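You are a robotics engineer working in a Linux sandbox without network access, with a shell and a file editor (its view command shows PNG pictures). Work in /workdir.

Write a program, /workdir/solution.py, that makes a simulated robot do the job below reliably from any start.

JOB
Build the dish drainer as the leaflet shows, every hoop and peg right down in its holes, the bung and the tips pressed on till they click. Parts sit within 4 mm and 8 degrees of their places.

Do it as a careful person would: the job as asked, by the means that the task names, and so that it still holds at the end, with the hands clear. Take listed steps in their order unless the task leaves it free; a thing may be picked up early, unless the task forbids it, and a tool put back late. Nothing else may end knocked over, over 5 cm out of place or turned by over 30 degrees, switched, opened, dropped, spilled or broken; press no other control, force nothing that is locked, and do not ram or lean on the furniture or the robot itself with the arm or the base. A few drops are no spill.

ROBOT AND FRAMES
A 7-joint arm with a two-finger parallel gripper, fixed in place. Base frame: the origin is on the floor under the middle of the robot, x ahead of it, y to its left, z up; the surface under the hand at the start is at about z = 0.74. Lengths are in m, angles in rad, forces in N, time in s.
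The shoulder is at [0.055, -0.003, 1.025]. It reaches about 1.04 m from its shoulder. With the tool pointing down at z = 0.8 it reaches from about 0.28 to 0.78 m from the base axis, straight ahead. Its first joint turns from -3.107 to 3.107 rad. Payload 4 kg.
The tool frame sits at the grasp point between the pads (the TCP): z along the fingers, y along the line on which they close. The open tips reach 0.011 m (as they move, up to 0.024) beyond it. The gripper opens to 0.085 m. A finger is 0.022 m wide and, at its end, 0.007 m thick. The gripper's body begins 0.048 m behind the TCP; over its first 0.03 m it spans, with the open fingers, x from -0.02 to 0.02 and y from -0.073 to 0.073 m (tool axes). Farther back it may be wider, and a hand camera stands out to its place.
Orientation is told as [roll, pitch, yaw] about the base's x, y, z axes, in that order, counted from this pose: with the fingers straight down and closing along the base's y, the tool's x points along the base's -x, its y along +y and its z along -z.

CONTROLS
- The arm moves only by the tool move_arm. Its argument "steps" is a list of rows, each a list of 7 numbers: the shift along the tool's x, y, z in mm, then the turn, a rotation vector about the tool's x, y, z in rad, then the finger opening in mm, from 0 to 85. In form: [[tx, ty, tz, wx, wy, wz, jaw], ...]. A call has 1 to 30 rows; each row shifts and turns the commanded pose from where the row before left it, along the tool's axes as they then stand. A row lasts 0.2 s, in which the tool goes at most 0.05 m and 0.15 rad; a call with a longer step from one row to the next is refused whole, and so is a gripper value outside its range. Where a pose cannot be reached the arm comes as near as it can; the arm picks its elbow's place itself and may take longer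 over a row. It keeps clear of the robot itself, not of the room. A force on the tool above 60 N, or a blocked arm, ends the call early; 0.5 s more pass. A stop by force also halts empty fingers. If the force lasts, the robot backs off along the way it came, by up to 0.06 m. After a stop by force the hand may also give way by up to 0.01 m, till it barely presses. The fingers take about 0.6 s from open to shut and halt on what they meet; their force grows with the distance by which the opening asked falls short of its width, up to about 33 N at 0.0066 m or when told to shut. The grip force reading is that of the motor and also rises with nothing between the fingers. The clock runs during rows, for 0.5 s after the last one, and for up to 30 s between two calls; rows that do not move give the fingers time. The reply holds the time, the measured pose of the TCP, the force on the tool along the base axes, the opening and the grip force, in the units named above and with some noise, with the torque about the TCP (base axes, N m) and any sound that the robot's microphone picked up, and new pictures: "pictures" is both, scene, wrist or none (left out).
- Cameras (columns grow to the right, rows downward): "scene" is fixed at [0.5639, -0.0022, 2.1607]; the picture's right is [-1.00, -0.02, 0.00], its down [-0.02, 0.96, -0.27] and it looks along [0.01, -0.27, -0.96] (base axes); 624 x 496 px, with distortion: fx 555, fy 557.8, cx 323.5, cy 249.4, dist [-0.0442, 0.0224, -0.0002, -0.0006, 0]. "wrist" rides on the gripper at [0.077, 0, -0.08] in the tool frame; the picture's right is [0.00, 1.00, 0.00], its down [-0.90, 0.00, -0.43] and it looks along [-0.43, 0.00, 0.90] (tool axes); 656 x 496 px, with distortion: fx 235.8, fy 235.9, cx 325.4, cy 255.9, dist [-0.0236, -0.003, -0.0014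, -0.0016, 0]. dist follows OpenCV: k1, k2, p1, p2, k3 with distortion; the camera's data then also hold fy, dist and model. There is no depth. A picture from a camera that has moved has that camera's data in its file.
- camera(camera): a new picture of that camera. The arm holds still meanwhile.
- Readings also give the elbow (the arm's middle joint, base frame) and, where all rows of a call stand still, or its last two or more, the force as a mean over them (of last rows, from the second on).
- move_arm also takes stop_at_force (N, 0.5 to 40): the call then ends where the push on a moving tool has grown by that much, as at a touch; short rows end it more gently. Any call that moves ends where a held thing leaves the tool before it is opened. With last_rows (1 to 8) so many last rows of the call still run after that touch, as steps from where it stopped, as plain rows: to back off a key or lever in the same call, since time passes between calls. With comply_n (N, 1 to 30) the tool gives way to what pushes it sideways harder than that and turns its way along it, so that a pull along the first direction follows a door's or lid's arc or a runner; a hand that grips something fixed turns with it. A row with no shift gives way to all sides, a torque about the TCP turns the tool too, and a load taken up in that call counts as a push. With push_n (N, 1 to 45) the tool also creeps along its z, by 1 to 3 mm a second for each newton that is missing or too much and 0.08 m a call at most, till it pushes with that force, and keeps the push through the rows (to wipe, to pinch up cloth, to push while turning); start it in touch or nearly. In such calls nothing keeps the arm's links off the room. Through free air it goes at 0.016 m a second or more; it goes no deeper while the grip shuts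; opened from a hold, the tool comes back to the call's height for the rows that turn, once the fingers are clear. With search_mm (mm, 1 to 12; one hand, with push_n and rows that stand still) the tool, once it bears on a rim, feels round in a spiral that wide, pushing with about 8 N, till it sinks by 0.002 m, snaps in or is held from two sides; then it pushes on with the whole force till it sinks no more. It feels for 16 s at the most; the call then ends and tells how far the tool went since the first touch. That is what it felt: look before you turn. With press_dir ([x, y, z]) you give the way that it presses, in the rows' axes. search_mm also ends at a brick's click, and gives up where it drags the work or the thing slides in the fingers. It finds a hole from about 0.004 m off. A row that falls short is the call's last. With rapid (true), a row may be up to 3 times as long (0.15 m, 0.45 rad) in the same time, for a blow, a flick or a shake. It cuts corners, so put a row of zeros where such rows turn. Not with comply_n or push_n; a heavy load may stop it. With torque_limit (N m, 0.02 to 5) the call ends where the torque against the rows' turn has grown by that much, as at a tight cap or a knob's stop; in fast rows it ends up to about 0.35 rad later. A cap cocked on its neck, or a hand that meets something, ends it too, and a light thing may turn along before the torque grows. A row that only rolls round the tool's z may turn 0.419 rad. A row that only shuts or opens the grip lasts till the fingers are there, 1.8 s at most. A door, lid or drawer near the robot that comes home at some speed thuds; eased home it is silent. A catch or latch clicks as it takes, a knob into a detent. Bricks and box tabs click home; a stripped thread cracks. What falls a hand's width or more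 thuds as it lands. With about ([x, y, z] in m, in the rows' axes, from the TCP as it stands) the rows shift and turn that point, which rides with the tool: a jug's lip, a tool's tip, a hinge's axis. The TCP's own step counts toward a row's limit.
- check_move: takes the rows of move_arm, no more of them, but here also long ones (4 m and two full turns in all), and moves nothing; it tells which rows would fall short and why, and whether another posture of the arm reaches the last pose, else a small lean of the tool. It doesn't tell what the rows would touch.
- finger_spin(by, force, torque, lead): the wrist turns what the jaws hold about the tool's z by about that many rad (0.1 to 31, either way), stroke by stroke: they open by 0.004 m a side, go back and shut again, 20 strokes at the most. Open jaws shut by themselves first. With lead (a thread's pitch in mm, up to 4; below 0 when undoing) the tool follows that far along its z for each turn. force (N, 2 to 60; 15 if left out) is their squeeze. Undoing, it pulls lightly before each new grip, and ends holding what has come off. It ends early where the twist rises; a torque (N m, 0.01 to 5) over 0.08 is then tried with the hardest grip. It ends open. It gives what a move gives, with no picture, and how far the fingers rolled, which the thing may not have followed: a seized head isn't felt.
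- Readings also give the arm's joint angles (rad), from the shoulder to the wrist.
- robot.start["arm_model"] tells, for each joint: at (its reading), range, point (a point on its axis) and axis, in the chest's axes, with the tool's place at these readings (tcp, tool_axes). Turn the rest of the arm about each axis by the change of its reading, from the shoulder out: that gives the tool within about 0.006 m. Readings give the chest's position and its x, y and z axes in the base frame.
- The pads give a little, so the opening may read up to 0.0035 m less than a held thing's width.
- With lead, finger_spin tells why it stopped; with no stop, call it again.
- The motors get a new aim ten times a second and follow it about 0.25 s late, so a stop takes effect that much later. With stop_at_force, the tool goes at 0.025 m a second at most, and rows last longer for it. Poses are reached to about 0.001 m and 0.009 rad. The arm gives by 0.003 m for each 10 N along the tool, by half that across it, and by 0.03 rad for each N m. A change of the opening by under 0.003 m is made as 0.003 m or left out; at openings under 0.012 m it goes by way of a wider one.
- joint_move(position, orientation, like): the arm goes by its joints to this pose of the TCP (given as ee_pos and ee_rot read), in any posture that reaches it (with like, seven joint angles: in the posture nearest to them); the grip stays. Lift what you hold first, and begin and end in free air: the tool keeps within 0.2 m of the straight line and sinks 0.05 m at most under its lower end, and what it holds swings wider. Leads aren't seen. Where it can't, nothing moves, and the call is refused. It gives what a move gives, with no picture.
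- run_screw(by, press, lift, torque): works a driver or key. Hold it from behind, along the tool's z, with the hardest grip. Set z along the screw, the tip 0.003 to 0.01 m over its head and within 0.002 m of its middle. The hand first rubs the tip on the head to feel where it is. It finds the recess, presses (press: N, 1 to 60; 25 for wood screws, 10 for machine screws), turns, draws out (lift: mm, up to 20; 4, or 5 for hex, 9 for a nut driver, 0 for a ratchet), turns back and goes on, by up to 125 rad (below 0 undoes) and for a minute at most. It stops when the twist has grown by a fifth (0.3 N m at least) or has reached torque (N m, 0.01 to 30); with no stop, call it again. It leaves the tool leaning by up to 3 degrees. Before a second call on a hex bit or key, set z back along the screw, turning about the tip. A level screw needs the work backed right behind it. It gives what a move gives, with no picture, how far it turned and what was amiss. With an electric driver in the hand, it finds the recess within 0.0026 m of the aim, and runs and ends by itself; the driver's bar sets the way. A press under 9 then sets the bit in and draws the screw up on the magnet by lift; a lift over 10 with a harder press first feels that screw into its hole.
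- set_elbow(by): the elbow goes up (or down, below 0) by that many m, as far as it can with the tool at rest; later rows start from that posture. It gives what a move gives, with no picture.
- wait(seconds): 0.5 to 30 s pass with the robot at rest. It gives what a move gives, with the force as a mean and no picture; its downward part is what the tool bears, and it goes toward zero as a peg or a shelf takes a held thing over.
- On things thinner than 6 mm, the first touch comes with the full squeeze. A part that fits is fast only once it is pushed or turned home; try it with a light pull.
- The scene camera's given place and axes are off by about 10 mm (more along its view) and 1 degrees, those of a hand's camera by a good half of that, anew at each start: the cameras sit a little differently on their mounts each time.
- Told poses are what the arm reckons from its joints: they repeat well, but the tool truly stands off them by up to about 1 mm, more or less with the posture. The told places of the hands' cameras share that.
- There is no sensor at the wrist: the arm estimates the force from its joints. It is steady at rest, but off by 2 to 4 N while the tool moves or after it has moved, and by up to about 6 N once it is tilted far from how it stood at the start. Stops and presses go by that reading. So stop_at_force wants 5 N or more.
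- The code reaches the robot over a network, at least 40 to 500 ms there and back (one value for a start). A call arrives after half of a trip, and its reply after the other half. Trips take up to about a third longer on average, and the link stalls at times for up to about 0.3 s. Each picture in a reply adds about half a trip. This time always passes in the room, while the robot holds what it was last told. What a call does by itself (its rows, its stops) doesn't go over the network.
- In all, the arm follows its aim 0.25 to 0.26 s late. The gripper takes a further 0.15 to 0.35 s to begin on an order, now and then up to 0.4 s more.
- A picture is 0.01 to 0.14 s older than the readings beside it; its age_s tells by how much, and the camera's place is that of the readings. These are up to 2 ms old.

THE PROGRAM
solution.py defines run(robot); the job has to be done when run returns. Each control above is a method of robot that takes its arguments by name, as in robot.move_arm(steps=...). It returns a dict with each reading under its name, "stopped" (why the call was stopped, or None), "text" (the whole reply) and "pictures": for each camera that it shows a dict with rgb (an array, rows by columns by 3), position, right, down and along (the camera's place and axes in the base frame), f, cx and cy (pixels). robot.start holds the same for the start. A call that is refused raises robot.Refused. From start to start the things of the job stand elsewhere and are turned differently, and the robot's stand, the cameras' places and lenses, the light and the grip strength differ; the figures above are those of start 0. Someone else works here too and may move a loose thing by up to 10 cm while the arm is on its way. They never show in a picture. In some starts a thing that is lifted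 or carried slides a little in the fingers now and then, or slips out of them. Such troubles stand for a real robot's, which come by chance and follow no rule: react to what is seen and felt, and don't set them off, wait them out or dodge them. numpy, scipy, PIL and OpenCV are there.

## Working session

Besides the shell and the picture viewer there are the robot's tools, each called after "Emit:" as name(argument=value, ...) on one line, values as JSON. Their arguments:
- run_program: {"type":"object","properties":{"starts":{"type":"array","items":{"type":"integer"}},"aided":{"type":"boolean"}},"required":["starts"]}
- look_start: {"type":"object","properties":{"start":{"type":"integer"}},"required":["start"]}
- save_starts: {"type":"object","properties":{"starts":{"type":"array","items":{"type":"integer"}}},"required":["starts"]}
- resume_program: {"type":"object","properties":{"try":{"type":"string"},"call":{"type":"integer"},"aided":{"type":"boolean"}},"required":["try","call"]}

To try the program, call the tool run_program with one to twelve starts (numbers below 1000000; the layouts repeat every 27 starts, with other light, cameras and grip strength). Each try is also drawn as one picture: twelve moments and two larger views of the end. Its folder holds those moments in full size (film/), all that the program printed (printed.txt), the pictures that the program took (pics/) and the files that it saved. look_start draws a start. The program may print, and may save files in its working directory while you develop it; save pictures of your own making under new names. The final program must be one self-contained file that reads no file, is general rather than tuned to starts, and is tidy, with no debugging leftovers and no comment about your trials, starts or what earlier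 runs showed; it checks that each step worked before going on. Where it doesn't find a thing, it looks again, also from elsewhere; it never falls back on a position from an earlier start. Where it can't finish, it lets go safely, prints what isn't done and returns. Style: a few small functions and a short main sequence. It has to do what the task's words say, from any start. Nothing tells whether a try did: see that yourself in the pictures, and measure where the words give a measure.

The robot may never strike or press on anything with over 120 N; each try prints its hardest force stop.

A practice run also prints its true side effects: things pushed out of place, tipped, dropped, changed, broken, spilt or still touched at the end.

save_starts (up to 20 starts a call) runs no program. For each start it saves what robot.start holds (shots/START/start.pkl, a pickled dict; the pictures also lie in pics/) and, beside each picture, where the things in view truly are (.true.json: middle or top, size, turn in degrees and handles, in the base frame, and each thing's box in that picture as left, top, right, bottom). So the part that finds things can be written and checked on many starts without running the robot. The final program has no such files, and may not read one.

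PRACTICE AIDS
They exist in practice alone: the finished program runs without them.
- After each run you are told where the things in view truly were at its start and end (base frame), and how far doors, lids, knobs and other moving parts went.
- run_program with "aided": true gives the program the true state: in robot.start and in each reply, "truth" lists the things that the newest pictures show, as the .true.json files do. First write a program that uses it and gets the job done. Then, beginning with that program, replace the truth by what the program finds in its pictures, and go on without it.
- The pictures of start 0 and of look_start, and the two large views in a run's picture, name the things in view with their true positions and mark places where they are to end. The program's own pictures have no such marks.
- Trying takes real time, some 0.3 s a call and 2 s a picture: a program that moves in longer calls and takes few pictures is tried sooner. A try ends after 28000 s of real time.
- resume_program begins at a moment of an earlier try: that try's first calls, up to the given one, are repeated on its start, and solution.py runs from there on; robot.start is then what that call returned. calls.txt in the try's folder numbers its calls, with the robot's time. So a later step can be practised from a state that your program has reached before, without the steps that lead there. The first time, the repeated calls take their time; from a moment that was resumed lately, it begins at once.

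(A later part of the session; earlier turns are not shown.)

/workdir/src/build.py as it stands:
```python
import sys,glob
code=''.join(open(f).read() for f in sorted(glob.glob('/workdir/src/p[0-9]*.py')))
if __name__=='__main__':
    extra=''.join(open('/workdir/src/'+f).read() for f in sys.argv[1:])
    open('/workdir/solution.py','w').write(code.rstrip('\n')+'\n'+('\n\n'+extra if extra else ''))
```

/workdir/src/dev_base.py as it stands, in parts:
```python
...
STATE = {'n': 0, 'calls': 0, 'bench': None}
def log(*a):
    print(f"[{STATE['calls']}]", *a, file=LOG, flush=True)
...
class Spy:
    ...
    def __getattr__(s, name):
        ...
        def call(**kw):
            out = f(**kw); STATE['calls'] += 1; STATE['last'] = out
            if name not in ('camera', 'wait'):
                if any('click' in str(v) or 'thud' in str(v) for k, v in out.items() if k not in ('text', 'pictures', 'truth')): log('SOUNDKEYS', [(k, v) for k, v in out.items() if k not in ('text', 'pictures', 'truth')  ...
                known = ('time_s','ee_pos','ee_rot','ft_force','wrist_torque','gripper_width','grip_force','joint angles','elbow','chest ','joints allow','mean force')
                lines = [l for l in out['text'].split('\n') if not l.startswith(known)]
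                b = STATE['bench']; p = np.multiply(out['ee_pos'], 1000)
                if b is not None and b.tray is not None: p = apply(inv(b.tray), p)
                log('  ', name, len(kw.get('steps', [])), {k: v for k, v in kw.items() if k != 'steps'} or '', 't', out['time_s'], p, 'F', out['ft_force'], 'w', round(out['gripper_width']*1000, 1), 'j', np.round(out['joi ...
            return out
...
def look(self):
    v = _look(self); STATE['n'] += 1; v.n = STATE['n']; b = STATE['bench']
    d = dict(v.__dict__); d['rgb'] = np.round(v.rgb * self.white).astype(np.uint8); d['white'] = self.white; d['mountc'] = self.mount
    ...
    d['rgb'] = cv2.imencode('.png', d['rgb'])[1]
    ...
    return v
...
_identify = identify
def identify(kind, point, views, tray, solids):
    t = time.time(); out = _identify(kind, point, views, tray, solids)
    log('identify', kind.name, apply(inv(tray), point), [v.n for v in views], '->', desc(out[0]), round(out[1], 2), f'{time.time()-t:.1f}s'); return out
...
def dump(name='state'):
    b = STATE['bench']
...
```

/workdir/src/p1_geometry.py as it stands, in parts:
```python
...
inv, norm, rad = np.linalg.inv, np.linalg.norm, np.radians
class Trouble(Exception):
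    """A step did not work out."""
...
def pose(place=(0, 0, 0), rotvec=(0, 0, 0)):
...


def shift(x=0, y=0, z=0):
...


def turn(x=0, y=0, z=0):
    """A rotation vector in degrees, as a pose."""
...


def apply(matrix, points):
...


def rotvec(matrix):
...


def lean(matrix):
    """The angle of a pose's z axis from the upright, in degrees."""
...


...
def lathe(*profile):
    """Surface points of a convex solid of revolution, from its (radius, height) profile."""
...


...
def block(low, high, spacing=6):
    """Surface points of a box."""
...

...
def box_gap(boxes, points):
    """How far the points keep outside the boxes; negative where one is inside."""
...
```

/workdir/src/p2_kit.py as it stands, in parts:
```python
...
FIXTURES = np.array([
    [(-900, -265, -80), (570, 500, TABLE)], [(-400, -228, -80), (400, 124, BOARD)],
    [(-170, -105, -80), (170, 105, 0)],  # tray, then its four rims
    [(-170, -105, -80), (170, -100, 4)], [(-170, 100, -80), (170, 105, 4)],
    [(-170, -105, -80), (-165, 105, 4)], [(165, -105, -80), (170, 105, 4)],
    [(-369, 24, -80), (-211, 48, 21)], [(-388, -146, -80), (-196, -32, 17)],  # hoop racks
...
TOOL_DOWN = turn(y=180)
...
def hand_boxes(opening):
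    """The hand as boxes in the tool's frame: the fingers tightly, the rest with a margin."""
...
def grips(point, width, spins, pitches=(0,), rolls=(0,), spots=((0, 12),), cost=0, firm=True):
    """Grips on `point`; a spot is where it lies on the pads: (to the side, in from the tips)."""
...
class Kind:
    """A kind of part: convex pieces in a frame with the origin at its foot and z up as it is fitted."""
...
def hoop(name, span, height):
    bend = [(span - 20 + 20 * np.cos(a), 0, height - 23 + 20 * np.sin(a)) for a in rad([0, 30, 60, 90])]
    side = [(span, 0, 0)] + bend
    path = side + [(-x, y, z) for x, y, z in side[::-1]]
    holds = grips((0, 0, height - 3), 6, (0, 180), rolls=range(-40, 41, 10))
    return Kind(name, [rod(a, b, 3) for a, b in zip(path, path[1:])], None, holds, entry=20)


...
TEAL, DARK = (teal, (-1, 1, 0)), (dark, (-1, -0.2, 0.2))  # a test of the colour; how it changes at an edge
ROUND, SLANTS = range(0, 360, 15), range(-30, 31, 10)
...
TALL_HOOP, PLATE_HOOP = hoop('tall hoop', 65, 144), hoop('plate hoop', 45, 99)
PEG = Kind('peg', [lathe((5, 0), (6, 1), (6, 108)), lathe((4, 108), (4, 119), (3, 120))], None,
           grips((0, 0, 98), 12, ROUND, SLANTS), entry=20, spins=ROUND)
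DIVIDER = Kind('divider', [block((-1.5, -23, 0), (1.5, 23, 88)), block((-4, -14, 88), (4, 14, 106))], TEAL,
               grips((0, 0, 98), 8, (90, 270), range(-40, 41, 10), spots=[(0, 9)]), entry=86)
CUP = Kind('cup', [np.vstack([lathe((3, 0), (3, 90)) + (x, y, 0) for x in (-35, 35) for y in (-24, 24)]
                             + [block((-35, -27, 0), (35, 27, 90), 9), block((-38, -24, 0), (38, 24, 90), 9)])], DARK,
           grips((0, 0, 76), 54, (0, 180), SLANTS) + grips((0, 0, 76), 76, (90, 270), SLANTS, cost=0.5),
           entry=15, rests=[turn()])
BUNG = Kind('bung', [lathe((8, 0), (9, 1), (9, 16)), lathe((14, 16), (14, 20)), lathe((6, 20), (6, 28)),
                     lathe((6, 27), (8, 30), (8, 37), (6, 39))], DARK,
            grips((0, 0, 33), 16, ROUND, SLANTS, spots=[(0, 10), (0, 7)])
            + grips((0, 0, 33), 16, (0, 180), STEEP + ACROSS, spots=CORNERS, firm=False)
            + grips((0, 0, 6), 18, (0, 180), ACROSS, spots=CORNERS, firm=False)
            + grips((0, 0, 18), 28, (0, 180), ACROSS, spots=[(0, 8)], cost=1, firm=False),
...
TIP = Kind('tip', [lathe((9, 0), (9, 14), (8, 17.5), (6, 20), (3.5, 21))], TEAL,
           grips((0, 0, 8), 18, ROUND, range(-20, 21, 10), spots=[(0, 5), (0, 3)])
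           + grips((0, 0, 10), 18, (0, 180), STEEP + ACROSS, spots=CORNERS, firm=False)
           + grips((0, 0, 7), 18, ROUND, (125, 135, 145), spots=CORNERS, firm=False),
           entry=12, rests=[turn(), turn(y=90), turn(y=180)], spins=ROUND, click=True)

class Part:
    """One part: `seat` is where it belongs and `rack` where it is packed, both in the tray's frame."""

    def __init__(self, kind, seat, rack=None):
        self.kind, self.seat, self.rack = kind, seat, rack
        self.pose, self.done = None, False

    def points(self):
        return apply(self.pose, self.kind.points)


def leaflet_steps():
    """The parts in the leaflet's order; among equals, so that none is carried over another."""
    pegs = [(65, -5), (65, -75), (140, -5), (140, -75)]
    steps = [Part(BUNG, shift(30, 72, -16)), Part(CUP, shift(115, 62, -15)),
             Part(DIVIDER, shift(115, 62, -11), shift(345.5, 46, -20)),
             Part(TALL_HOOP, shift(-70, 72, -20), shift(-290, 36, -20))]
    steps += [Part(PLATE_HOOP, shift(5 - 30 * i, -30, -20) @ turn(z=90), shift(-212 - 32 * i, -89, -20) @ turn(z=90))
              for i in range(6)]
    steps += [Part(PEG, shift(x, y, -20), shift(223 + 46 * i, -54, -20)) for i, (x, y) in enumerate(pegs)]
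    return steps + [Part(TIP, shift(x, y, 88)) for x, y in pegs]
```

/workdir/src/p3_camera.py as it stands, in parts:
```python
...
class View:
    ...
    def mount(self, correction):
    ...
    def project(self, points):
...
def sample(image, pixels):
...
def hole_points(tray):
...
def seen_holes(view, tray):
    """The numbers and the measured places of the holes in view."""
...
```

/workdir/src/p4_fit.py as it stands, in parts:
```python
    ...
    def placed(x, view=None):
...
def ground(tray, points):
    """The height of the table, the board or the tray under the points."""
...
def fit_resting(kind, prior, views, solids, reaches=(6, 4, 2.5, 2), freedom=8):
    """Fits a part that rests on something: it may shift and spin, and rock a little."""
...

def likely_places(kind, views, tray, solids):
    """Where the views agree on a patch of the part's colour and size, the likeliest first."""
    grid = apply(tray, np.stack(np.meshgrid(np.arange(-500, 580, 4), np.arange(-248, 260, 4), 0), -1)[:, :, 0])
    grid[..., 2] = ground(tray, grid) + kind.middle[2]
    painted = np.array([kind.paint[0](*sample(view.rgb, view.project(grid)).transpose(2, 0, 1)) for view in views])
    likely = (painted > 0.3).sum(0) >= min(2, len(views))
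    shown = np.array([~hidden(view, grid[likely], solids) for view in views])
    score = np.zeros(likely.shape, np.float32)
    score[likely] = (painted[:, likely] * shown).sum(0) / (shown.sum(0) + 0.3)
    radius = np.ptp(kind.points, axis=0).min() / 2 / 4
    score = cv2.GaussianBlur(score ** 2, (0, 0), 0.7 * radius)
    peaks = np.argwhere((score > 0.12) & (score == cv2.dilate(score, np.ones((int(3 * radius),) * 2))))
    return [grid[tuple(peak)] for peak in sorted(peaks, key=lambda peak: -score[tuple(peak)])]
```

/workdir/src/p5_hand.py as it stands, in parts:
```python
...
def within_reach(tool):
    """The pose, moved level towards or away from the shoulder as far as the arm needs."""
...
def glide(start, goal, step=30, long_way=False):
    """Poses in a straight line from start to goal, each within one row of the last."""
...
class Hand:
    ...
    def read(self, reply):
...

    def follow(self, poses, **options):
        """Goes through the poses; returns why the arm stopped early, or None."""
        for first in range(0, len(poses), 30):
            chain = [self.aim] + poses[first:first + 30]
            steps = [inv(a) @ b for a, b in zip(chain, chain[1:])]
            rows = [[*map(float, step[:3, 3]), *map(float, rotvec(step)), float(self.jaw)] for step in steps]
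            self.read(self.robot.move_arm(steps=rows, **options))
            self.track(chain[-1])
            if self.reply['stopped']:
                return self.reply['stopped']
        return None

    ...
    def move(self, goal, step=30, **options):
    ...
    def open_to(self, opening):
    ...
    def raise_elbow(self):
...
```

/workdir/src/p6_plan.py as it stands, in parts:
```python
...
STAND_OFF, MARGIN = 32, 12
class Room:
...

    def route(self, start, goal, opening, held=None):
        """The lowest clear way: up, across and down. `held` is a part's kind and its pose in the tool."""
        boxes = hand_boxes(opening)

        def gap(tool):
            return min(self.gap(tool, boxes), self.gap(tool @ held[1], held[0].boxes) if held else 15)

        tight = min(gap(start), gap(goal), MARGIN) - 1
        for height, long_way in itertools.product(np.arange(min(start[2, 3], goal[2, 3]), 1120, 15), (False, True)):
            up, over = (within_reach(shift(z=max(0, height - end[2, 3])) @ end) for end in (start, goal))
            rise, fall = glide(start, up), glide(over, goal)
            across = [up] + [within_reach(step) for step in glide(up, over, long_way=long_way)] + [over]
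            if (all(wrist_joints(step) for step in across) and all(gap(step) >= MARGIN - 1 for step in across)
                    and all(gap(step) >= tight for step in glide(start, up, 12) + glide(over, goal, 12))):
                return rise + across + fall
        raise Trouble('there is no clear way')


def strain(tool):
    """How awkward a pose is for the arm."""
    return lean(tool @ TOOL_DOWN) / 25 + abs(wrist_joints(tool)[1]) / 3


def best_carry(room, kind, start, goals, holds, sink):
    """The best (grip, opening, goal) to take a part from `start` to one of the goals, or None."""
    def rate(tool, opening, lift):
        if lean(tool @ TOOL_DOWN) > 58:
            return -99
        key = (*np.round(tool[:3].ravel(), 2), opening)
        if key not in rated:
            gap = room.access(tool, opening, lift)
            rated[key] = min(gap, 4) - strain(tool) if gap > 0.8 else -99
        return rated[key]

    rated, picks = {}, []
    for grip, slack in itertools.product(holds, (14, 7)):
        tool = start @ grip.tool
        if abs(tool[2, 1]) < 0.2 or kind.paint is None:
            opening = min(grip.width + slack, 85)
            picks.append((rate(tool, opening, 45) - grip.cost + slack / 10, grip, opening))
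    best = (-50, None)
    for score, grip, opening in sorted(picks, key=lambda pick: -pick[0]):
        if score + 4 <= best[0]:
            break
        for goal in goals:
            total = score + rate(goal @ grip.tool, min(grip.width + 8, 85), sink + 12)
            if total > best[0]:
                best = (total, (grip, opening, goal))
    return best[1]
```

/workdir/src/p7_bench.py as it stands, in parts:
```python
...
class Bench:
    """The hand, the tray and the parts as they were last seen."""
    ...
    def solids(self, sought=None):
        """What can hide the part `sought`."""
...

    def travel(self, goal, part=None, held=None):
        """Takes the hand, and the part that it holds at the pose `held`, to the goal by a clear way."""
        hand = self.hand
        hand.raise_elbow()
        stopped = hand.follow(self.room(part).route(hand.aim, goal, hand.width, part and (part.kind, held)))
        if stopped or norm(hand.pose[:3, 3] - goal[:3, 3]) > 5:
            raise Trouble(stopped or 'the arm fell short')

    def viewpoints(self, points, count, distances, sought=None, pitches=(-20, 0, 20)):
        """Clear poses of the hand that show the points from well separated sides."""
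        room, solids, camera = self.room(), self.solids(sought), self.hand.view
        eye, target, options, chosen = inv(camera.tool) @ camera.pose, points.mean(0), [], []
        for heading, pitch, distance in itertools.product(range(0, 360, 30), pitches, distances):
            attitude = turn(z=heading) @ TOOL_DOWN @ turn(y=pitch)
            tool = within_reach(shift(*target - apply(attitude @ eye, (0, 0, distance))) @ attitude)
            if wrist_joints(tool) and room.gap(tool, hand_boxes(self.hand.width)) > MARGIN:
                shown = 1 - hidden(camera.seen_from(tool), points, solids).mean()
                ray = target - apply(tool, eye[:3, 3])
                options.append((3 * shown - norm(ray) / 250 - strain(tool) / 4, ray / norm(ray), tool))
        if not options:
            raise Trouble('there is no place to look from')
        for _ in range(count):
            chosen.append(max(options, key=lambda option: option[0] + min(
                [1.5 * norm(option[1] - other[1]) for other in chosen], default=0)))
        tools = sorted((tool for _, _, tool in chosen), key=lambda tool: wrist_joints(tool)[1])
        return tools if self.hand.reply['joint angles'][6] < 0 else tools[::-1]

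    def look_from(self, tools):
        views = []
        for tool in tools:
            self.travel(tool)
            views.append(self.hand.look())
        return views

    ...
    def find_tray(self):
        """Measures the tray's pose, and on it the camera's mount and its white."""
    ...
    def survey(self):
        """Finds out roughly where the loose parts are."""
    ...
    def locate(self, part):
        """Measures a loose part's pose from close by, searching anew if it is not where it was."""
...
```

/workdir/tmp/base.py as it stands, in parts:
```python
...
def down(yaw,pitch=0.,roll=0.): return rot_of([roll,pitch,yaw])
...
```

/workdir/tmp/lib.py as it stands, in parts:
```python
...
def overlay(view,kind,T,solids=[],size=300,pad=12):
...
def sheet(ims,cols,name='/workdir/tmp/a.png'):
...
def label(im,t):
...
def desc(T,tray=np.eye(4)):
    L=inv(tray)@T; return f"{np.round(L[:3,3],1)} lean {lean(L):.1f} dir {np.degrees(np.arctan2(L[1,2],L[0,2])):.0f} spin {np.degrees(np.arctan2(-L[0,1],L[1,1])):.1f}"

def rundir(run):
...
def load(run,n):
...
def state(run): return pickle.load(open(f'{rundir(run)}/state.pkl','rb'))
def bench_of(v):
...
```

```bash
cd /workdir/src; python3 - <<'E'
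s=open('p4_fit.py').read()
a=s.index("def identify"); b=s.index("def likely_places")
s=s[:a]+'''def mouth_seen(placed, views):
    """1 if a tip's dark hole shows where this pose has it, -1 if it does not, 0 if no view faces it."""
    rings = apply(placed, [lathe((radius, 0), (radius, 0)) for radius in (2, 7)])
    votes = []
    for view in views:
        ray = placed[:3, 3] - view.pose[:3, 3]
        if ray @ placed[:3, 2] > 0.5 * norm(ray):
            hole, rim = np.median(sample(view.rgb, view.project(rings))[..., 1], axis=1)
            votes.append(np.clip((0.85 - hole / (rim + 0.01)) / 0.12, -1, 1))
    return np.mean(votes or [0])


def identify(kind, point, views, tray, solids):
    """How a part lies near `point`: the best of all its resting poses, and the share of its outline found."""
    def merit(guess):
        lowest = apply(guess[0], kind.points)[:, 2].min()
        return guess[1] - abs(lowest - floor) / 25 + (0.2 * mouth_seen(guess[0], views) if kind is TIP else 0)

    floor, guesses = ground(tray, point), []
    for rest in kind.rests:
        symmetric = kind.spins is ROUND and not 45 < lean(rest) < 135
        for spin in range(0, 1 if symmetric else 360, 30):
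            guess = shift(*point[:2], floor) @ turn(z=spin) @ rest
            guesses.append(fit_resting(kind, guess, views, solids, (12, 8, 5, 3), 15))
    guesses.sort(key=merit, reverse=True)
    return max((fit_resting(kind, guess, views, solids, (3, 2, 2, 2)) for guess, _ in guesses[:5]), key=merit)


'''+s[b:]
open('p4_fit.py','w').write(s)

s=open('p2_kit.py').read()
s=s.replace("""CUP = Kind('cup', [np.vstack([lathe((3, 0), (3, 90)) + (x, y, 0) for x in (-35, 35) for y in (-24, 24)]
                             + [block((-35, -27, 0), (35, 27, 90), 9), block((-38, -24, 0), (38, 24, 90), 9)])], DARK,""",
"""CUP = Kind('cup', [np.vstack([lathe((3, 0), (3, 90))[::2] + (x, y, 0) for x in (-34, 34) for y in (-23, 23)]
                             + [block((-34, -26, 0), (34, 26, 90), 9), block((-37, -23, 0), (37, 23, 90), 9)])], DARK,""")
s=s.replace("holds = grips((0, 0, height - 3), 6, (0, 180), rolls=range(-40, 41, 10))","holds = grips((0, 0, height - 3), 6, (0, 180), range(-30, 31, 15), range(-40, 41, 10))")
a=s.index("class Part:")
s=s[:a]+'''class Part:
    """One part. It belongs at `seat` on the part `base`, or else on the tray, and is packed at `rack`."""

    def __init__(self, kind, seat, rack=None, base=None):
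        self.kind, self.seat, self.rack, self.base = kind, seat, rack, base
        self.pose, self.done = None, False

    def points(self):
        return apply(self.pose, self.kind.points)


def leaflet_steps():
    """The parts in the leaflet's order; among equals, so that none is carried over another."""
    cup = Part(CUP, shift(115, 62, -15))
    hoops = [Part(PLATE_HOOP, shift(5 - 30 * i, -30, -20) @ turn(z=90), shift(-212 - 32 * i, -89, -20) @ turn(z=90))
             for i in range(6)]
    pegs = [Part(PEG, shift(x, y, -20), shift(223 + 46 * i, -54, -20))
            for i, (x, y) in enumerate([(65, -5), (65, -75), (140, -5), (140, -75)])]
    return [Part(BUNG, shift(30, 72, -16)), cup, Part(DIVIDER, shift(z=4), shift(345, 46, -20), cup),
            Part(TALL_HOOP, shift(-70, 72, -20), shift(-290, 36, -20)), *hoops, *pegs,
            *[Part(TIP, shift(z=108), base=peg) for peg in pegs]]
'''
open('p2_kit.py','w').write(s)
E
cat > p8_handle.py <<'E'


# ---------------------------------------------------------------- handling

FREE_SPOTS = [(x, -170) for x in range(-180, 400, 60)] + [(-60, -30), (20, -30)]


def seat_of(bench, part):
    """Where the part belongs: upright, on its base as that was last seen."""
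    if part.base is None:
        return bench.tray @ part.seat
    heading = np.arctan2(part.base.pose[1, 0], part.base.pose[0, 0])
    return pose((part.base.pose @ part.seat)[:3, 3], (0, 0, heading))


def resting_places(bench, part, rests, spins):
    """Poses in which the part could be set down well clear of all else."""
    room, places = bench.room(part), []
    for x, y in FREE_SPOTS:
        spot = bench.tray @ shift(x, y)
        spot[2, 3] = ground(bench.tray, spot[:3, 3])
        reach = norm(part.kind.points - part.kind.middle, axis=1).max() + 12
        if box_gap(np.array([[(-reach, -reach, 1), (reach, reach, 99)]]), apply(inv(spot), room.points)) > 0:
            places += [spot @ turn(z=spin) @ rest for rest in rests for spin in spins]
    return places


def plan(bench, part):
    """The next carry as (grip, opening, goal, seats): to the seat if a firm grip allows, else to a better rest."""
    kind, room = part.kind, bench.room(part)
    seats = [seat_of(bench, part) @ turn(z=spin) for spin in kind.spins]
    choices = [(seats, [grip for grip in kind.grips if grip.firm])]
    if kind.rests:
        choices.append((resting_places(bench, part, kind.rests[:1], kind.spins), kind.grips))
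        choices.append((resting_places(bench, part, kind.rests[1:2], (0, 180)), kind.grips))
    for goals, holds in choices:
        carry = best_carry(room, kind, part.pose, goals, holds, kind.entry if goals is seats else 0)
        if carry:
            return (*carry, goals is seats)
    raise Trouble('there is no way to grip it')


def refit(bench, part, view, spread=(2, 2, 0.3, 0.5, 0.5, 1)):
    """Corrects a standing part's pose from one picture; returns the share of its outline found."""
    pivot = shift(*apply(part.pose, part.kind.middle))
    part.pose, support = fit(part.kind, part.pose, pivot, spread, [view], bench.solids(part), (5, 3, 2, 2))
    return support


def take(bench, part, grip, opening):
    """Grips the part and lifts it clear; returns its pose in the hand."""
    hand = bench.hand
    bench.travel(part.pose @ grip.tool @ shift(z=-STAND_OFF), opening=opening)
    if refit(bench, part, hand.look()) < 0.25:
        raise Trouble('it is no longer there')
    tool = part.pose @ grip.tool
    hand.move(tool @ shift(z=-STAND_OFF))
    if hand.move(tool, 4, stop_at_force=9):
        raise Trouble('the fingers met something')
    x, _, z = (inv(hand.pose) @ tool)[:3, 3]
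    hand.open_to(0)
    if not -5 < hand.width - grip.width < 3:
        raise Trouble('the fingers missed it')
    held = shift(x, 0, z) @ inv(grip.tool)
    racked = part.rack is not None
    if hand.move(shift(z=50 if racked else 25) @ hand.aim, 4, stop_at_force=15):
        raise Trouble('it does not come out')
    return held


def in_hand(bench, part, grip, held, view):
    """The part's pose in the hand, as a picture shows it."""
    held, support = fit(part.kind, held, shift(*grip.spot), (1.5, 0.5, 1.5, 1, 3, 1), [view], bench.solids(part),
                        (8, 5, 3, 2, 2), carried=True)
    if support < 0.2:
        raise Trouble('it does not sit right in the hand')
    return held


def seat_error(bench, part, view):
    """How far the seat lies from where it was thought to be, as seen from the present posture."""
    if part.base is not None:
        before = seat_of(bench, part)
        refit(bench, part.base, view, (2, 2, 0.3, 1.5, 1.5, 1.5))
        return seat_of(bench, part) @ inv(before)
    numbers, points = seen_holes(view, bench.tray)
    misses = points - hole_points(bench.tray)[numbers]
    weights = np.exp(-(norm(points - seat_of(bench, part)[:3, 3], axis=1) / 80) ** 2)
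    return shift(*weights @ misses / (weights.sum() + 0.2))


def put_in(bench, part, grip, held, goal):
    """Lowers the part into its seat and presses it home."""
    hand, kind = bench.hand, part.kind
    hover = shift(z=kind.entry + 7)
    bench.travel(hover @ goal @ inv(held), part, held)
    view = hand.look()
    held = in_hand(bench, part, grip, held, view)
    goal = seat_error(bench, part, view) @ goal
    hand.move(hover @ goal @ inv(held))
    hand.move(shift(z=-8) @ goal @ inv(held), 3, stop_at_force=8)
    log('touch', desc(inv(goal) @ hand.pose @ held, np.eye(4)))
    if kind.click:
        hand.move(shift(z=-25) @ hand.aim, 1, stop_at_force=30)
        log('pressed', desc(inv(goal) @ hand.pose @ held, np.eye(4)))
    return held


def set_down(bench, part, grip, held, goal):
    hand = bench.hand
    bench.travel(shift(z=12) @ goal @ inv(held), part, held)
    held = in_hand(bench, part, grip, held, hand.look())
    hand.move(shift(z=4) @ goal @ inv(held))
    hand.move(shift(z=-4) @ goal @ inv(held), 1, stop_at_force=5)
    return held


def release(bench, part, held):
    hand = bench.hand
    part.pose = hand.pose @ held
    hand.open_to(hand.width + 10)
    hand.move(hand.aim @ shift(z=-STAND_OFF), 8)


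def assemble(bench, part):
    for _ in range(4):
        if part.rack is None:
            bench.locate(part)
        grip, opening, goal, seats = plan(bench, part)
        held = take(bench, part, grip, opening)
        held = (put_in if seats else set_down)(bench, part, grip, held, goal)
        release(bench, part, held)
        if seats:
            support = refit(bench, part, bench.hand.look(), (2, 2, 1, 2, 2, 2))
            log('placed', desc(inv(goal) @ part.pose, np.eye(4)), support)
            part.done = True
            return
E
python3 - <<'E'
s=open('/workdir/src/p7_bench.py').read()
a=s.index("    def travel"); b=s.index("    def viewpoints")
s=s[:a]+'''    def travel(self, goal, part=None, held=None, opening=None):
        """Takes the hand, and the part that it holds at the pose `held`, to the goal by a clear way."""
        hand = self.hand
        hand.raise_elbow()
        openings = (hand.width, opening or hand.width)
        rise, rest = self.room(part).route(hand.aim, goal, openings, part and (part.kind, held))
        stopped = hand.follow(rise + rest, [hand.jaw] * len(rise) + [opening or hand.jaw] * len(rest))
        if stopped or norm(hand.pose[:3, 3] - goal[:3, 3]) > 5:
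            raise Trouble(stopped or 'the arm fell short')

'''+s[b:]
s=s.replace("room.gap(tool, hand_boxes(self.hand.width)) > MARGIN","room.gap(tool, hand_boxes(85)) > MARGIN")
s=s.replace("            self.travel(tool)\n","            self.travel(tool, opening=85)\n")
s=s.replace("        eye, target, options","        camera.opening = 85\n        eye, target, options").replace("self.solids(sought), self.hand.view\n","self.solids(sought), copy.copy(self.hand.view)\n")
open('/workdir/src/p7_bench.py','w').write(s)

s=open('/workdir/src/p6_plan.py').read()
a=s.index("    def route"); b=s.index("def strain")
s=s[:a]+'''    def route(self, start, goal, openings, held=None):
        """The lowest clear way: the poses up, and those across and down.

        The jaws change from the first opening to the second on top. `held` is a part's kind and its pose in the tool.
        """
        first, second = map(hand_boxes, openings)
        both = np.vstack([first, second])

        def gap(tools, boxes):
            for tool in tools:
                yield min(self.gap(tool, boxes), self.gap(tool @ held[1], held[0].boxes) if held else 15)

        def clear(tools, boxes, end=None):
            need = min([MARGIN, *gap([end] if end is not None else [], boxes)]) - 1
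            return all(found >= need for found in gap(tools, boxes))

        for height, long_way in itertools.product(np.arange(min(start[2, 3], goal[2, 3]), 1120, 15), (False, True)):
            up, over = (within_reach(shift(z=max(0, height - end[2, 3])) @ end) for end in (start, goal))
            across = [up] + [within_reach(step) for step in glide(up, over, long_way=long_way)] + [over]
            if (all(map(wrist_joints, across)) and clear(across, both)
                    and clear(glide(start, up, 12), first, start) and clear(glide(over, goal, 12), second, goal)):
                return glide(start, up), across + [over] * 3 * (abs(openings[0] - openings[1]) > 3) + glide(over, goal)
        raise Trouble('there is no clear way')


'''+s[b:]
s=s.replace("sorted(picks, key=lambda pick: -pick[0]):","sorted(picks, key=lambda pick: -pick[0]):")
open('/workdir/src/p6_plan.py','w').write(s)

s=open('/workdir/src/p5_hand.py').read()
s=s.replace('''    def follow(self, poses, **options):
        """Goes through the poses; returns why the arm stopped early, or None."""
''','''    def follow(self, poses, jaws=None, **options):
        """Goes through the poses; returns why the arm stopped early, or None."""
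        jaws = jaws or [self.jaw] * len(poses)
        self.jaw = jaws[-1]
''').replace("float(self.jaw)] for step in steps]","float(jaw)]\n                    for step, jaw in zip(steps, jaws[first:])]")
open('/workdir/src/p5_hand.py','w').write(s)

s=open('/workdir/src/dev_base.py').read()
s+='''
_fit = fit
DEPTH = [0]
def fit(kind, prior, pivot, spread, views, solids, reaches=(6, 4, 2.5, 2), carried=False):
    out = _fit(kind, prior, pivot, spread, views, solids, reaches, carried)
    if not DEPTH[0]:
        d = inv(pivot) @ out[0] @ inv(prior) @ pivot
        log('fit', kind.name, 'carried' if carried else desc(out[0]), [v.n for v in views], 'moved', d[:3, 3], np.degrees(rotvec(d)), 'support', round(out[1], 2))
        pickle.dump(dict(kind=kind.name, prior=prior, pivot=pivot, spread=spread, carried=carried, out=out, views=[v.n for v in views]), open(f"f{views[-1].n:03d}_{kind.name.replace(' ', '')}{'_c' if carried else ''}.pkl", 'wb'))
    return out
_identify2 = identify
def identify(*a):
    DEPTH[0] += 1
    try: return _identify2(*a)
    finally: DEPTH[0] -= 1
_plan = plan
def plan(bench, part):
    t = time.time(); out = _plan(bench, part); g = out[0]
    log('PLAN', part.kind.name, 'seat' if out[3] else 'stage', 'opening', out[1], 'spot', np.array(g.spot), 'pick', desc(part.pose @ g.tool @ TOOL_DOWN), '| put', desc(out[2] @ g.tool @ TOOL_DOWN), f'{time.time()-t:.1f}s')
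    return out
def logtruth(name=None):
    b = STATE['bench']; tr = b.hand.view.__dict__.get('truth')
    for t in STATE.get('truth') or []:
        if name is None or name in t['name']: log('   truth', t['name'], apply(inv(b.tray), np.multiply(t['centre'], 1000)), 'yaw', t.get('yaw'), 'tilt', t.get('tilt'), t.get('foot_top_z'))
'''
s=s.replace("STATE['last'] = out\n","STATE['last'] = out\n            if name == 'camera': STATE['truth'] = out.get('truth')\n")
s=s.replace("lean {lean(L):.1f}","lean {lean(L):.1f}")
open('/workdir/src/dev_base.py','w').write(s)
E
cat > dev_run.py <<'E'
import traceback
def run(robot):
    b = Bench(robot)
    b.find_tray(); log('tray', desc(b.tray, np.eye(4)), 'mount', b.hand.mount[:3,3], np.degrees(rotvec(b.hand.mount)), b.hand.white)
    b.survey()
    for i, p in enumerate(b.parts):
        dump(f's{i:02d}'); log('=== PART', i, p.kind.name)
        try: assemble(b, p)
        except Trouble as e:
            log('TROUBLE', e, traceback.format_exc()); print('trouble', i, p.kind.name, e); break
        logtruth(p.kind.name.split()[-1])
    dump()
E
cd ../tmp; cat > t15.py <<'E'
from lib import *
st=state(10); tray=st['tray']
for i,ns in ((14,(18,19,20)),(15,(21,22,23)),(16,(24,25,26)),(17,(27,28,29))):
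  for vs in ([load(10,n) for n in ns],[load(10,n) for n in (8,9,10,11)]):
    b=bench_of(load(10,ns[0])); p=b.parts[i]
    T,s=identify(TIP,apply(st['parts'][i][0],TIP.middle),vs,tray,b.solids(p)); print(desc(T,tray),s,mouth_seen(T,vs))
  st['parts'][i]=(T,False)
b=bench_of(load(10,29))
for p,(T,d) in zip(b.parts,st['parts']): p.pose=T
for i,p in enumerate(b.parts):
    t=time.time()
    try:
        g,o,goal,seats=plan(b,p)
        print(i,p.kind.name,seats,o,np.array(g.spot),'pick',desc(p.pose@g.tool@TOOL_DOWN,tray),'| put',desc(goal@g.tool@TOOL_DOWN,tray),f'{time.time()-t:.1f}s')
    except Trouble as e: print(i,p.kind.name,e,time.time()-t)
    p.pose=seat_of(b,p)
E
python3 t15.py
```

```text
[ 462.2 -104.5  -25.3] lean 86.4 dir -122 spin -122.0 0.7000230764859339 0.0
[ 449.5 -108.6  -25.7] lean 91.3 dir -35 spin -35.0 0.46326556328983115 1.0
[ 135.5 -134.4  -23.5] lean 0.2 dir 143 spin 128.5 0.80176507759813 0.0
[ 135.  -135.   -24.3] lean 2.6 dir 112 spin 143.6 0.8795547221893524 0.0
[ 318.8 -129.4  -24. ] lean 0.4 dir 109 spin 133.8 0.7846459135701405 0.0
[ 317.9 -129.5  -24.4] lean 1.2 dir 75 spin 175.3 0.825582546569627 0.0
[ 268.7 -137.7  -23.8] lean 0.9 dir 81 spin 136.4 0.7767072121073987 0.0
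[ 267.5 -137.6  -24.2] lean 1.5 dir 34 spin 173.7 0.7445892163655685 0.0
0 bung False 30 [ 0.    0.   17.03] pick [  13.8 -193.9   11. ] lean 18.0 dir 127 spin -54.3 | put [ 346.5 -170.     7. ] lean 0.0 dir -0 spin 180.0 0.9s
1 cup True 68 [0.   0.   7.98] pick [273.1  44.7  58.2] lean 0.4 dir 116 spin -25.4 | put [115.  62.  69.] lean 0.0 dir -0 spin 180.0 0.2s
2 divider True 22 [ 0.    0.   15.11] pick [345.5  43.4  92.9] lean 10.0 dir -90 spin -90.0 | put [115.   59.4 101.9] lean 10.0 dir -90 spin -90.0 0.1s
3 tall hoop True 20 [ 0.    0.   12.08] pick [-290.    33.9  132.9] lean 10.0 dir -90 spin 0.0 | put [-70.   69.9 132.9] lean 10.0 dir -90 spin 0.0 0.2s
4 plate hoop True 20 [ 0.    0.   12.08] pick [-212.   -89.    88.1] lean 0.0 dir 90 spin -90.0 | put [  5.  -30.   88.1] lean 0.0 dir 90 spin -90.0 0.3s
5 plate hoop True 20 [ 0.    0.   12.08] pick [-244.   -89.    88.1] lean 0.0 dir 90 spin -90.0 | put [-25.  -30.   88.1] lean 0.0 dir 90 spin -90.0 0.3s
6 plate hoop True 20 [ 0.    0.   12.08] pick [-276.   -89.    88.1] lean 0.0 dir 90 spin -90.0 | put [-55.  -30.   88.1] lean 0.0 dir 90 spin -90.0 0.3s
7 plate hoop True 20 [ 0.    0.   12.08] pick [-308.   -89.    88.1] lean 0.0 dir 90 spin -90.0 | put [-85.  -30.   88.1] lean 0.0 dir 90 spin -90.0 0.3s
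8 plate hoop True 20 [ 0.    0.   12.08] pick [-340.   -89.    88.1] lean 0.0 dir 90 spin -90.0 | put [-115.   -30.    88.1] lean 0.0 dir 90 spin -90.0 0.3s
9 plate hoop True 20 [ 0.    0.   12.08] pick [-372.   -89.    88.1] lean 0.0 dir 90 spin -90.0 | put [-145.   -30.    88.1] lean 0.0 dir 90 spin -90.0 0.3s
10 peg True 26 [ 0.   0.  12.1] pick [223.  -54.   90.1] lean 0.0 dir 75 spin -105.0 | put [65.  -5.  90.1] lean 0.0 dir 90 spin -90.0 0.8s
11 peg True 26 [ 0.   0.  12.1] pick [269.  -54.   90.1] lean 0.0 dir 60 spin -120.0 | put [ 65.  -75.   90.1] lean 0.0 dir 90 spin -90.0 0.8s
12 peg True 26 [ 0.   0.  12.1] pick [315.  -54.   90.1] lean 0.0 dir 60 spin -120.0 | put [140.   -5.   90.1] lean 0.0 dir 75 spin -105.0 0.7s
13 peg True 26 [ 0.   0.  12.1] pick [361.  -54.   90.1] lean 0.0 dir 60 spin -120.0 | put [140.  -75.   90.1] lean 0.0 dir 75 spin -105.0 0.7s
14 tip False 32 [ 0.    0.   20.98] pick [ 458.3 -114.3   -5. ] lean 1.6 dir -0 spin 145.0 | put [ 359.5 -170.     6. ] lean 0.0 dir 27 spin 180.0 1.1s
15 tip there is no way to grip it 1.4413225650787354
16 tip True 32 [ 0.    0.   20.98] pick [ 318.  -128.9    4.6] lean 1.2 dir 75 spin -124.7 | put [140.  -5. 117.] lean 0.0 dir 75 spin -105.0 1.0s
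17 tip True 32 [ 0.    0.   20.98] pick [ 268.1 -137.1    4.7] lean 1.5 dir 34 spin -126.3 | put [140. -75. 117.] lean 0.0 dir 75 spin -105.0 1.0s
```

```bash
cd /workdir; python3 src/build.py dev_base.py dev_run.py
```

```text
(no output)
```

Emit:
run_program(starts=[7], aided=true)

```text
start 7: the program ran to its end; ended at 179 s after 88 calls; force stops 0; side effects: none; picture: runs/011_start7/film.png
truly, at the start (base frame, m): plate hoop middle [0.752, -0.141, 0.803], turned -135.0 degrees; plate hoop middle [0.729, -0.163, 0.803], turned -135.0 degrees; plate hoop middle [0.706, -0.186, 0.803], turned -135.0 degrees; plate hoop middle [0.684, -0.209, 0.803], turned -135.0 degrees; plate hoop middle [0.661, -0.231, 0.803], turned -135.0 degrees; plate hoop middle [0.638, -0.254, 0.803], turned -135.0 degrees; glass peg middle [0.356, -0.586, 0.814], turned -135.0 degrees; glass peg middle [0.323, -0.619, 0.814], turned -135.0 degrees; glass peg middle [0.29, -0.651, 0.814], turned -135.0 degrees; glass peg middle [0.258, -0.684, 0.814], turned -135.0 degrees; tall hoop middle [0.782, -0.287, 0.826], turned -135.0 degrees; cutlery cup middle [0.443, -0.711, 0.795], turned 68.0 degrees; cup divider middle [0.339, -0.744, 0.807], turned -135.0 degrees; peg tip middle [0.306, -0.53, 0.76], turned -135.0 degrees; peg tip middle [0.265, -0.559, 0.76], turned -135.0 degrees; peg tip middle [0.235, -0.6, 0.76], turned -135.0 degrees
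truly, at the end (base frame, m): plate hoop middle [0.752, -0.141, 0.803], turned -135.0 degrees; plate hoop middle [0.729, -0.163, 0.803], turned -135.0 degrees; plate hoop middle [0.706, -0.186, 0.803], turned -135.0 degrees; plate hoop middle [0.684, -0.209, 0.803], turned -135.0 degrees; plate hoop middle [0.661, -0.231, 0.803], turned -135.0 degrees; plate hoop middle [0.638, -0.254, 0.803], turned -135.0 degrees; glass peg middle [0.356, -0.586, 0.814], turned -135.0 degrees; glass peg middle [0.323, -0.619, 0.814], turned -135.0 degrees; glass peg middle [0.29, -0.651, 0.814], turned -135.0 degrees; glass peg middle [0.258, -0.684, 0.814], turned -135.0 degrees; tall hoop middle [0.782, -0.287, 0.826], turned -135.0 degrees; cutlery cup middle [0.515, -0.592, 0.802], turned 45.0 degrees; cup divider middle [0.339, -0.744, 0.807], turned -135.0 degrees; peg tip middle [0.306, -0.53, 0.76], turned -135.0 degrees; peg tip middle [0.265, -0.559, 0.76], turned -135.0 degrees; peg tip middle [0.235, -0.6, 0.76], turned -135.0 degrees
trouble 2 divider there is no way to grip it
```

```bash
cd /workdir; cat runs/011_start7/log.txt | grep -v ' look ' | sed -n '/PART 0/,$p' | cut -c1-330 | head -120
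```

```text
[36] === PART 0 bung
[37]    move_arm 30  t 80.9 [ 173.  -171.7   73.6] F [-0.5, 0.2, -0.1] w 85.3 j [-1.3  0.6 -0.4  1.8  0.7  0.6  1.5] 
[38]    move_arm 7  t 83.0 [ 125.9 -167.6   58.7] F [-1.4, -0.8, 0.2] w 85.3 j [-1.1  0.7 -0.4  1.9  0.9  0.6  1.7] 
[41]    move_arm 27  t 90.4 [ 125.5 -167.7   58.2] F [0.2, -0.7, -0.1] w 85.3 j [-1.   0.7  0.   1.5 -0.   0.9 -0. ] 
[44]    move_arm 23  t 97.1 [ 139.9 -162.8   58.7] F [-0.8, 0.1, 2.7] w 85.3 j [-1.   0.7  0.3  1.7 -0.8  0.8 -1.4] 
[46] identify bung [ 132.  -160.    -4.5] [12, 13, 14] -> [ 131.1 -159.5  -19.2] lean 1.2 dir 101 spin 136.0 0.77 2.3s
[46] PLAN bung seat opening 30 spot [ 0.  0. 14.] pick [ 130.4 -160.9   27.7] lean 8.9 dir -107 spin -104.0 | put [30.  69.6 30.8] lean 10.0 dir -90 spin -90.0 1.0s
[47]    move_arm 26  t 108.9 [ 129.4 -165.3   59.5] F [-0.3, -0.8, -0.1] w 30.2 j [-1.   0.6  0.   1.7  0.   0.6 -0. ] 
[49] fit bung [ 131.5 -159.1  -19.3] lean 0.7 dir 100 spin 135.9 [15] moved [-0.1 -0.4 -0.1] [-0.3 -0.4 -0.1] support 0.88
[50]    move_arm 1  t 111.1 [ 129.5 -166.2   59.2] F [0.0, -2.4, -0.7] w 30.2 j [-1.   0.6  0.   1.7  0.   0.6 -0. ] 
[51]    move_arm 9 {'stop_at_force': 9} t 113.6 [ 130.7 -160.6   27.2] F [0.2, -0.1, -0.2] w 30.2 j [-1.   0.7  0.   1.7  0.   0.5 -0. ] 
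[52]    move_arm 1  t 114.8 [ 130.7 -160.8   27.1] F [0.5, 0.7, 0.1] w 14.8 j [-1.   0.7  0.   1.7  0.   0.5 -0. ] 
[53]    move_arm 7 {'stop_at_force': 15} t 116.9 [ 131.1 -160.6   52.2] F [2.4, 0.0, 0.8] w 14.8 j [-1.   0.7  0.   1.7  0.   0.6 -0. ] 
[54]    move_arm 13  t 120.2 [29.9 70.4 53. ] F [-1.3, -0.1, 0.6] w 15.1 j [-0.8  1.2 -0.   0.6  0.   1.2  0. ] 
[56] fit bung carried [16] moved [-2.5 -0.3  2. ] [-0.9 10.7 -0.2] support 0.66
[57]    move_arm 2  t 123.3 [30.6 71.6 54.5] F [0.7, -0.8, 0.1] w 15.1 j [-0.8  1.4  0.   0.  -0.   1.6  0. ] ['out of reach, approached as far as the arm can: row 2 (row 2: joint 4 at its end (1 is at the shoulder); short by 0.004 m and 0.087 rad)']
[58]    move_arm 11 {'stop_at_force': 8} t 124.9 [30.6 69.8 48.8] F [0.2, 0.1, 0.8] w 15.1 j [-0.8  1.4  0.   0.  -0.1  1.6  0. ] ['out of reach, approached as far as the arm can: row 3 (row 3: joint 4 at its end (1 is at the shoulder); short by 0.003 m and 0.017 rad)']
[58] touch [-1.1  1.2 16. ] lean 4.5 dir 118 spin -0.2
[59]    move_arm 26 {'stop_at_force': 30} t 130.7 [31.2 73.  35.1] F [0.4, -3.2, 12.5] w 15.1 j [-0.8  1.3  0.   0.2 -0.   1.5  0. ] 
[59] pressed [ 0.3 -2.8  2.3] lean 5.6 dir 117 spin -0.4
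[60]    move_arm 1  t 132.4 [31.2 73.  35.1] F [0.0, -1.5, 1.8] w 24.8 j [-0.8  1.3  0.   0.2 -0.   1.5  0. ] 
[61]    move_arm 4  t 133.8 [30.4 66.7 54.7] F [-1.1, 1.0, -1.0] w 24.8 j [-0.8  1.3  0.   0.2 -0.   1.5  0. ] 
[63] fit bung [ 29.5  72.6 -12.9] lean 3.7 dir 12 spin 150.2 [17] moved [-0.   0.1  0.8] [7.2 1.7 0.6] support 0.76
[63] placed [ 0.7 -0.3  3.1] lean 3.7 dir -138 spin 0.2 0.7644438211102248
[63] === PART 1 cup
[64]    move_arm 27  t 142.7 [253.6 -41.3 139. ] F [0.0, 0.7, 3.3] w 85.3 j [-1.3  1.1  0.1  0.4 -0.5  1.7 -1.3] 
[67]    move_arm 15  t 147.7 [219.8 -16.6 124.8] F [-1.4, -1.9, -1.3] w 85.3 j [-1.   1.1  0.2  0.5 -0.1  1.6 -0.4] 
[70]    move_arm 13  t 152.4 [211.5 -13.7 124.7] F [0.5, -0.8, 2.2] w 85.3 j [-1.1  1.1  0.   0.5 -0.   1.5  0.6] 
[72] identify cup [248. 100.  21.] [18, 19, 20] -> [248.8  95.3 -23.7] lean 0.9 dir 70 spin -156.3 0.64 0.8s
[72] PLAN cup seat opening 85 spot [0.  0.  2.3] pick [249.7  95.4  54.3] lean 29.3 dir -65 spin -66.3 | put [115.   60.8  63. ] lean 30.0 dir -90 spin -90.0 0.1s
[73]    move_arm 10  t 158.3 [256.5  80.8  82.5] F [-0.9, -0.1, 0.6] w 85.3 j [-1.3  1.2 -0.2  0.7 -0.2  1.   1. ] 
[75] fit cup [248.9  95.5 -23.1] lean 1.2 dir 90 spin -157.2 [21] moved [ 0.4 -0.2  0.6] [-0.   0.5 -0.9] support 0.57
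[76]    move_arm 1  t 160.7 [255.4  82.2  82.8] F [-1.2, 0.2, 2.5] w 85.3 j [-1.3  1.2 -0.2  0.7 -0.2  1.   0.9] 
[77]    move_arm 8 {'stop_at_force': 9} t 163.0 [249.1  95.8  54.4] F [-0.2, 1.5, 3.1] w 85.3 j [-1.3  1.2 -0.2  0.6 -0.2  1.   0.9] 
[78]    move_arm 1  t 164.9 [249.7  96.1  54.2] F [0.2, -0.9, 2.9] w 76.3 j [-1.3  1.2 -0.2  0.6 -0.2  1.   0.9] 
[79]    move_arm 7 {'stop_at_force': 15} t 167.0 [249.3  96.4  79.2] F [0.0, -0.8, -1.4] w 76.3 j [-1.3  1.2 -0.2  0.6 -0.2  1.1  0.9] 
[80]    move_arm 10  t 169.7 [115.2  61.3  86.2] F [1.4, 1.5, 0.7] w 76.3 j [-0.9  0.9  0.   1.2 -0.2  0.5  0.3] 
[82] fit cup carried [22] moved [-0.2 -0.6  0.1] [ 0.2  0.  -0.2] support 0.44
[83]    move_arm 1  t 172.0 [115.4  61.3  82.6] F [-0.4, 0.3, 0.4] w 76.3 j [-0.9  0.9  0.   1.2 -0.2  0.5  0.3] 
[84]    move_arm 10 {'stop_at_force': 8} t 174.9 [115.5  61.6  61.9] F [-1.1, -0.5, 1.6] w 76.3 j [-0.9  0.9  0.   1.3 -0.2  0.4  0.3] ["stopped in row 10: the force on the tool changed by as much as was asked; the commanded pose now lies on the row's line, as far along as the tool got"]
[84] touch [ 0.1 -0.9 -0.8] lean 0.3 dir 102 spin -0.1
[85]    move_arm 1  t 176.3 [115.4  60.7  61.2] F [-1.6, 0.0, 2.0] w 85.3 j [-0.9  0.9  0.   1.3 -0.2  0.4  0.3] 
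[86]    move_arm 5  t 178.0 [115.5  44.8  89.3] F [0.1, -0.6, 0.7] w 85.3 j [-0.9  0.8  0.   1.3 -0.2  0.5  0.3] 
[88] fit cup [114.3  62.4 -14.7] lean 0.8 dir 60 spin -179.8 [23] moved [0.1 0.2 1. ] [1.  0.5 0.2] support 0.78
[88] placed [ 0.7 -0.4  0.3] lean 0.8 dir -120 spin 0.2 0.7844950712923106
[88]    truth cutlery cup [114.2  63.   29.6] yaw 45.0 tilt 0 [0.757, 0.847]
[88]    truth cup divider [346.3  47.2  34.6] yaw -135.0 tilt 2 [0.754, 0.86]
[88] === PART 2 divider
[88] TROUBLE there is no way to grip it Traceback (most recent call last):
  File "solution.py", line 1045, in run
    try: assemble(b, p)
         ~~~~~~~~^^^^^^
  File "solution.py", line 956, in assemble
    grip, opening, goal, seats = plan(bench, part)
                                 ~~~~^^^^^^^^^^^^^
  File "solution.py", line 1031, in plan
    t = time.time(); out = _plan(bench, part); g = out[0]
                           ~~~~~^^^^^^^^^^^^^
  File "solution.py", line 867, in plan
    raise Trouble('there is no way to grip it')
<run_path>.Trouble: there is no way to grip it
```

```bash
cd /workdir/tmp; cat > ov.py <<'E'
from lib import *
import os
KINDS={k.name:k for k in (BUNG,CUP,DIVIDER,TALL_HOOP,PLATE_HOOP,PEG,TIP)}
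def fits(run,ns=None,name=None):
    out=[]
    for f in sorted(glob.glob(rundir(run)+'/f[0-9]*.pkl')):
        n=int(os.path.basename(f)[1:4])
        if ns and n not in ns: continue
        d=pickle.load(open(f,'rb'))
        if name and name not in d['kind']: continue
        d['n']=n; out.append(d)
    return out
def solids_of(v,kind,T):
    b=bench_of(v); c=[p for p in b.parts if p.kind is kind and p.pose is not None]
    p=min(c,key=lambda p:norm(p.pose[:3,3]-T[:3,3])) if c else None
    return b.solids(p)
if __name__=='__main__':
    run=sys.argv[1]; ns=None; name=None
    for a in sys.argv[2:]:
        if a[0].isdigit(): ns=(ns or [])+(list(range(int(a.split('-')[0]),int(a.split('-')[-1])+1)))
        else: name=a
    ims=[]
    for d in fits(run,ns,name):
        v=load(run,d['n']); k=KINDS[d['kind']]; T=d['out'][0]
        if d['carried']: T=v.tool@T
        sol=[s for s in solids_of(v,k,T)] if not d['carried'] else [(v.tray,FIXTURES[2:])]
        ims.append(label(overlay(v,k,T,sol,size=380,pad=25),f"{d['n']} {d['kind']} {d['out'][1]:.2f}"))
    sheet(ims[:25],min(5,len(ims)))
E
python3 ov.py 11; grep 'tray \[' ../runs/011_start7/log.txt
```

```text
[24] tray [ 551.9 -466.9  772.4] lean 0.0 dir 0 spin -135.3 mount [ 4.3 -0.5 -1.7] [-0.1 -0.4 -0. ] [155.7 154.  139.8]
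```

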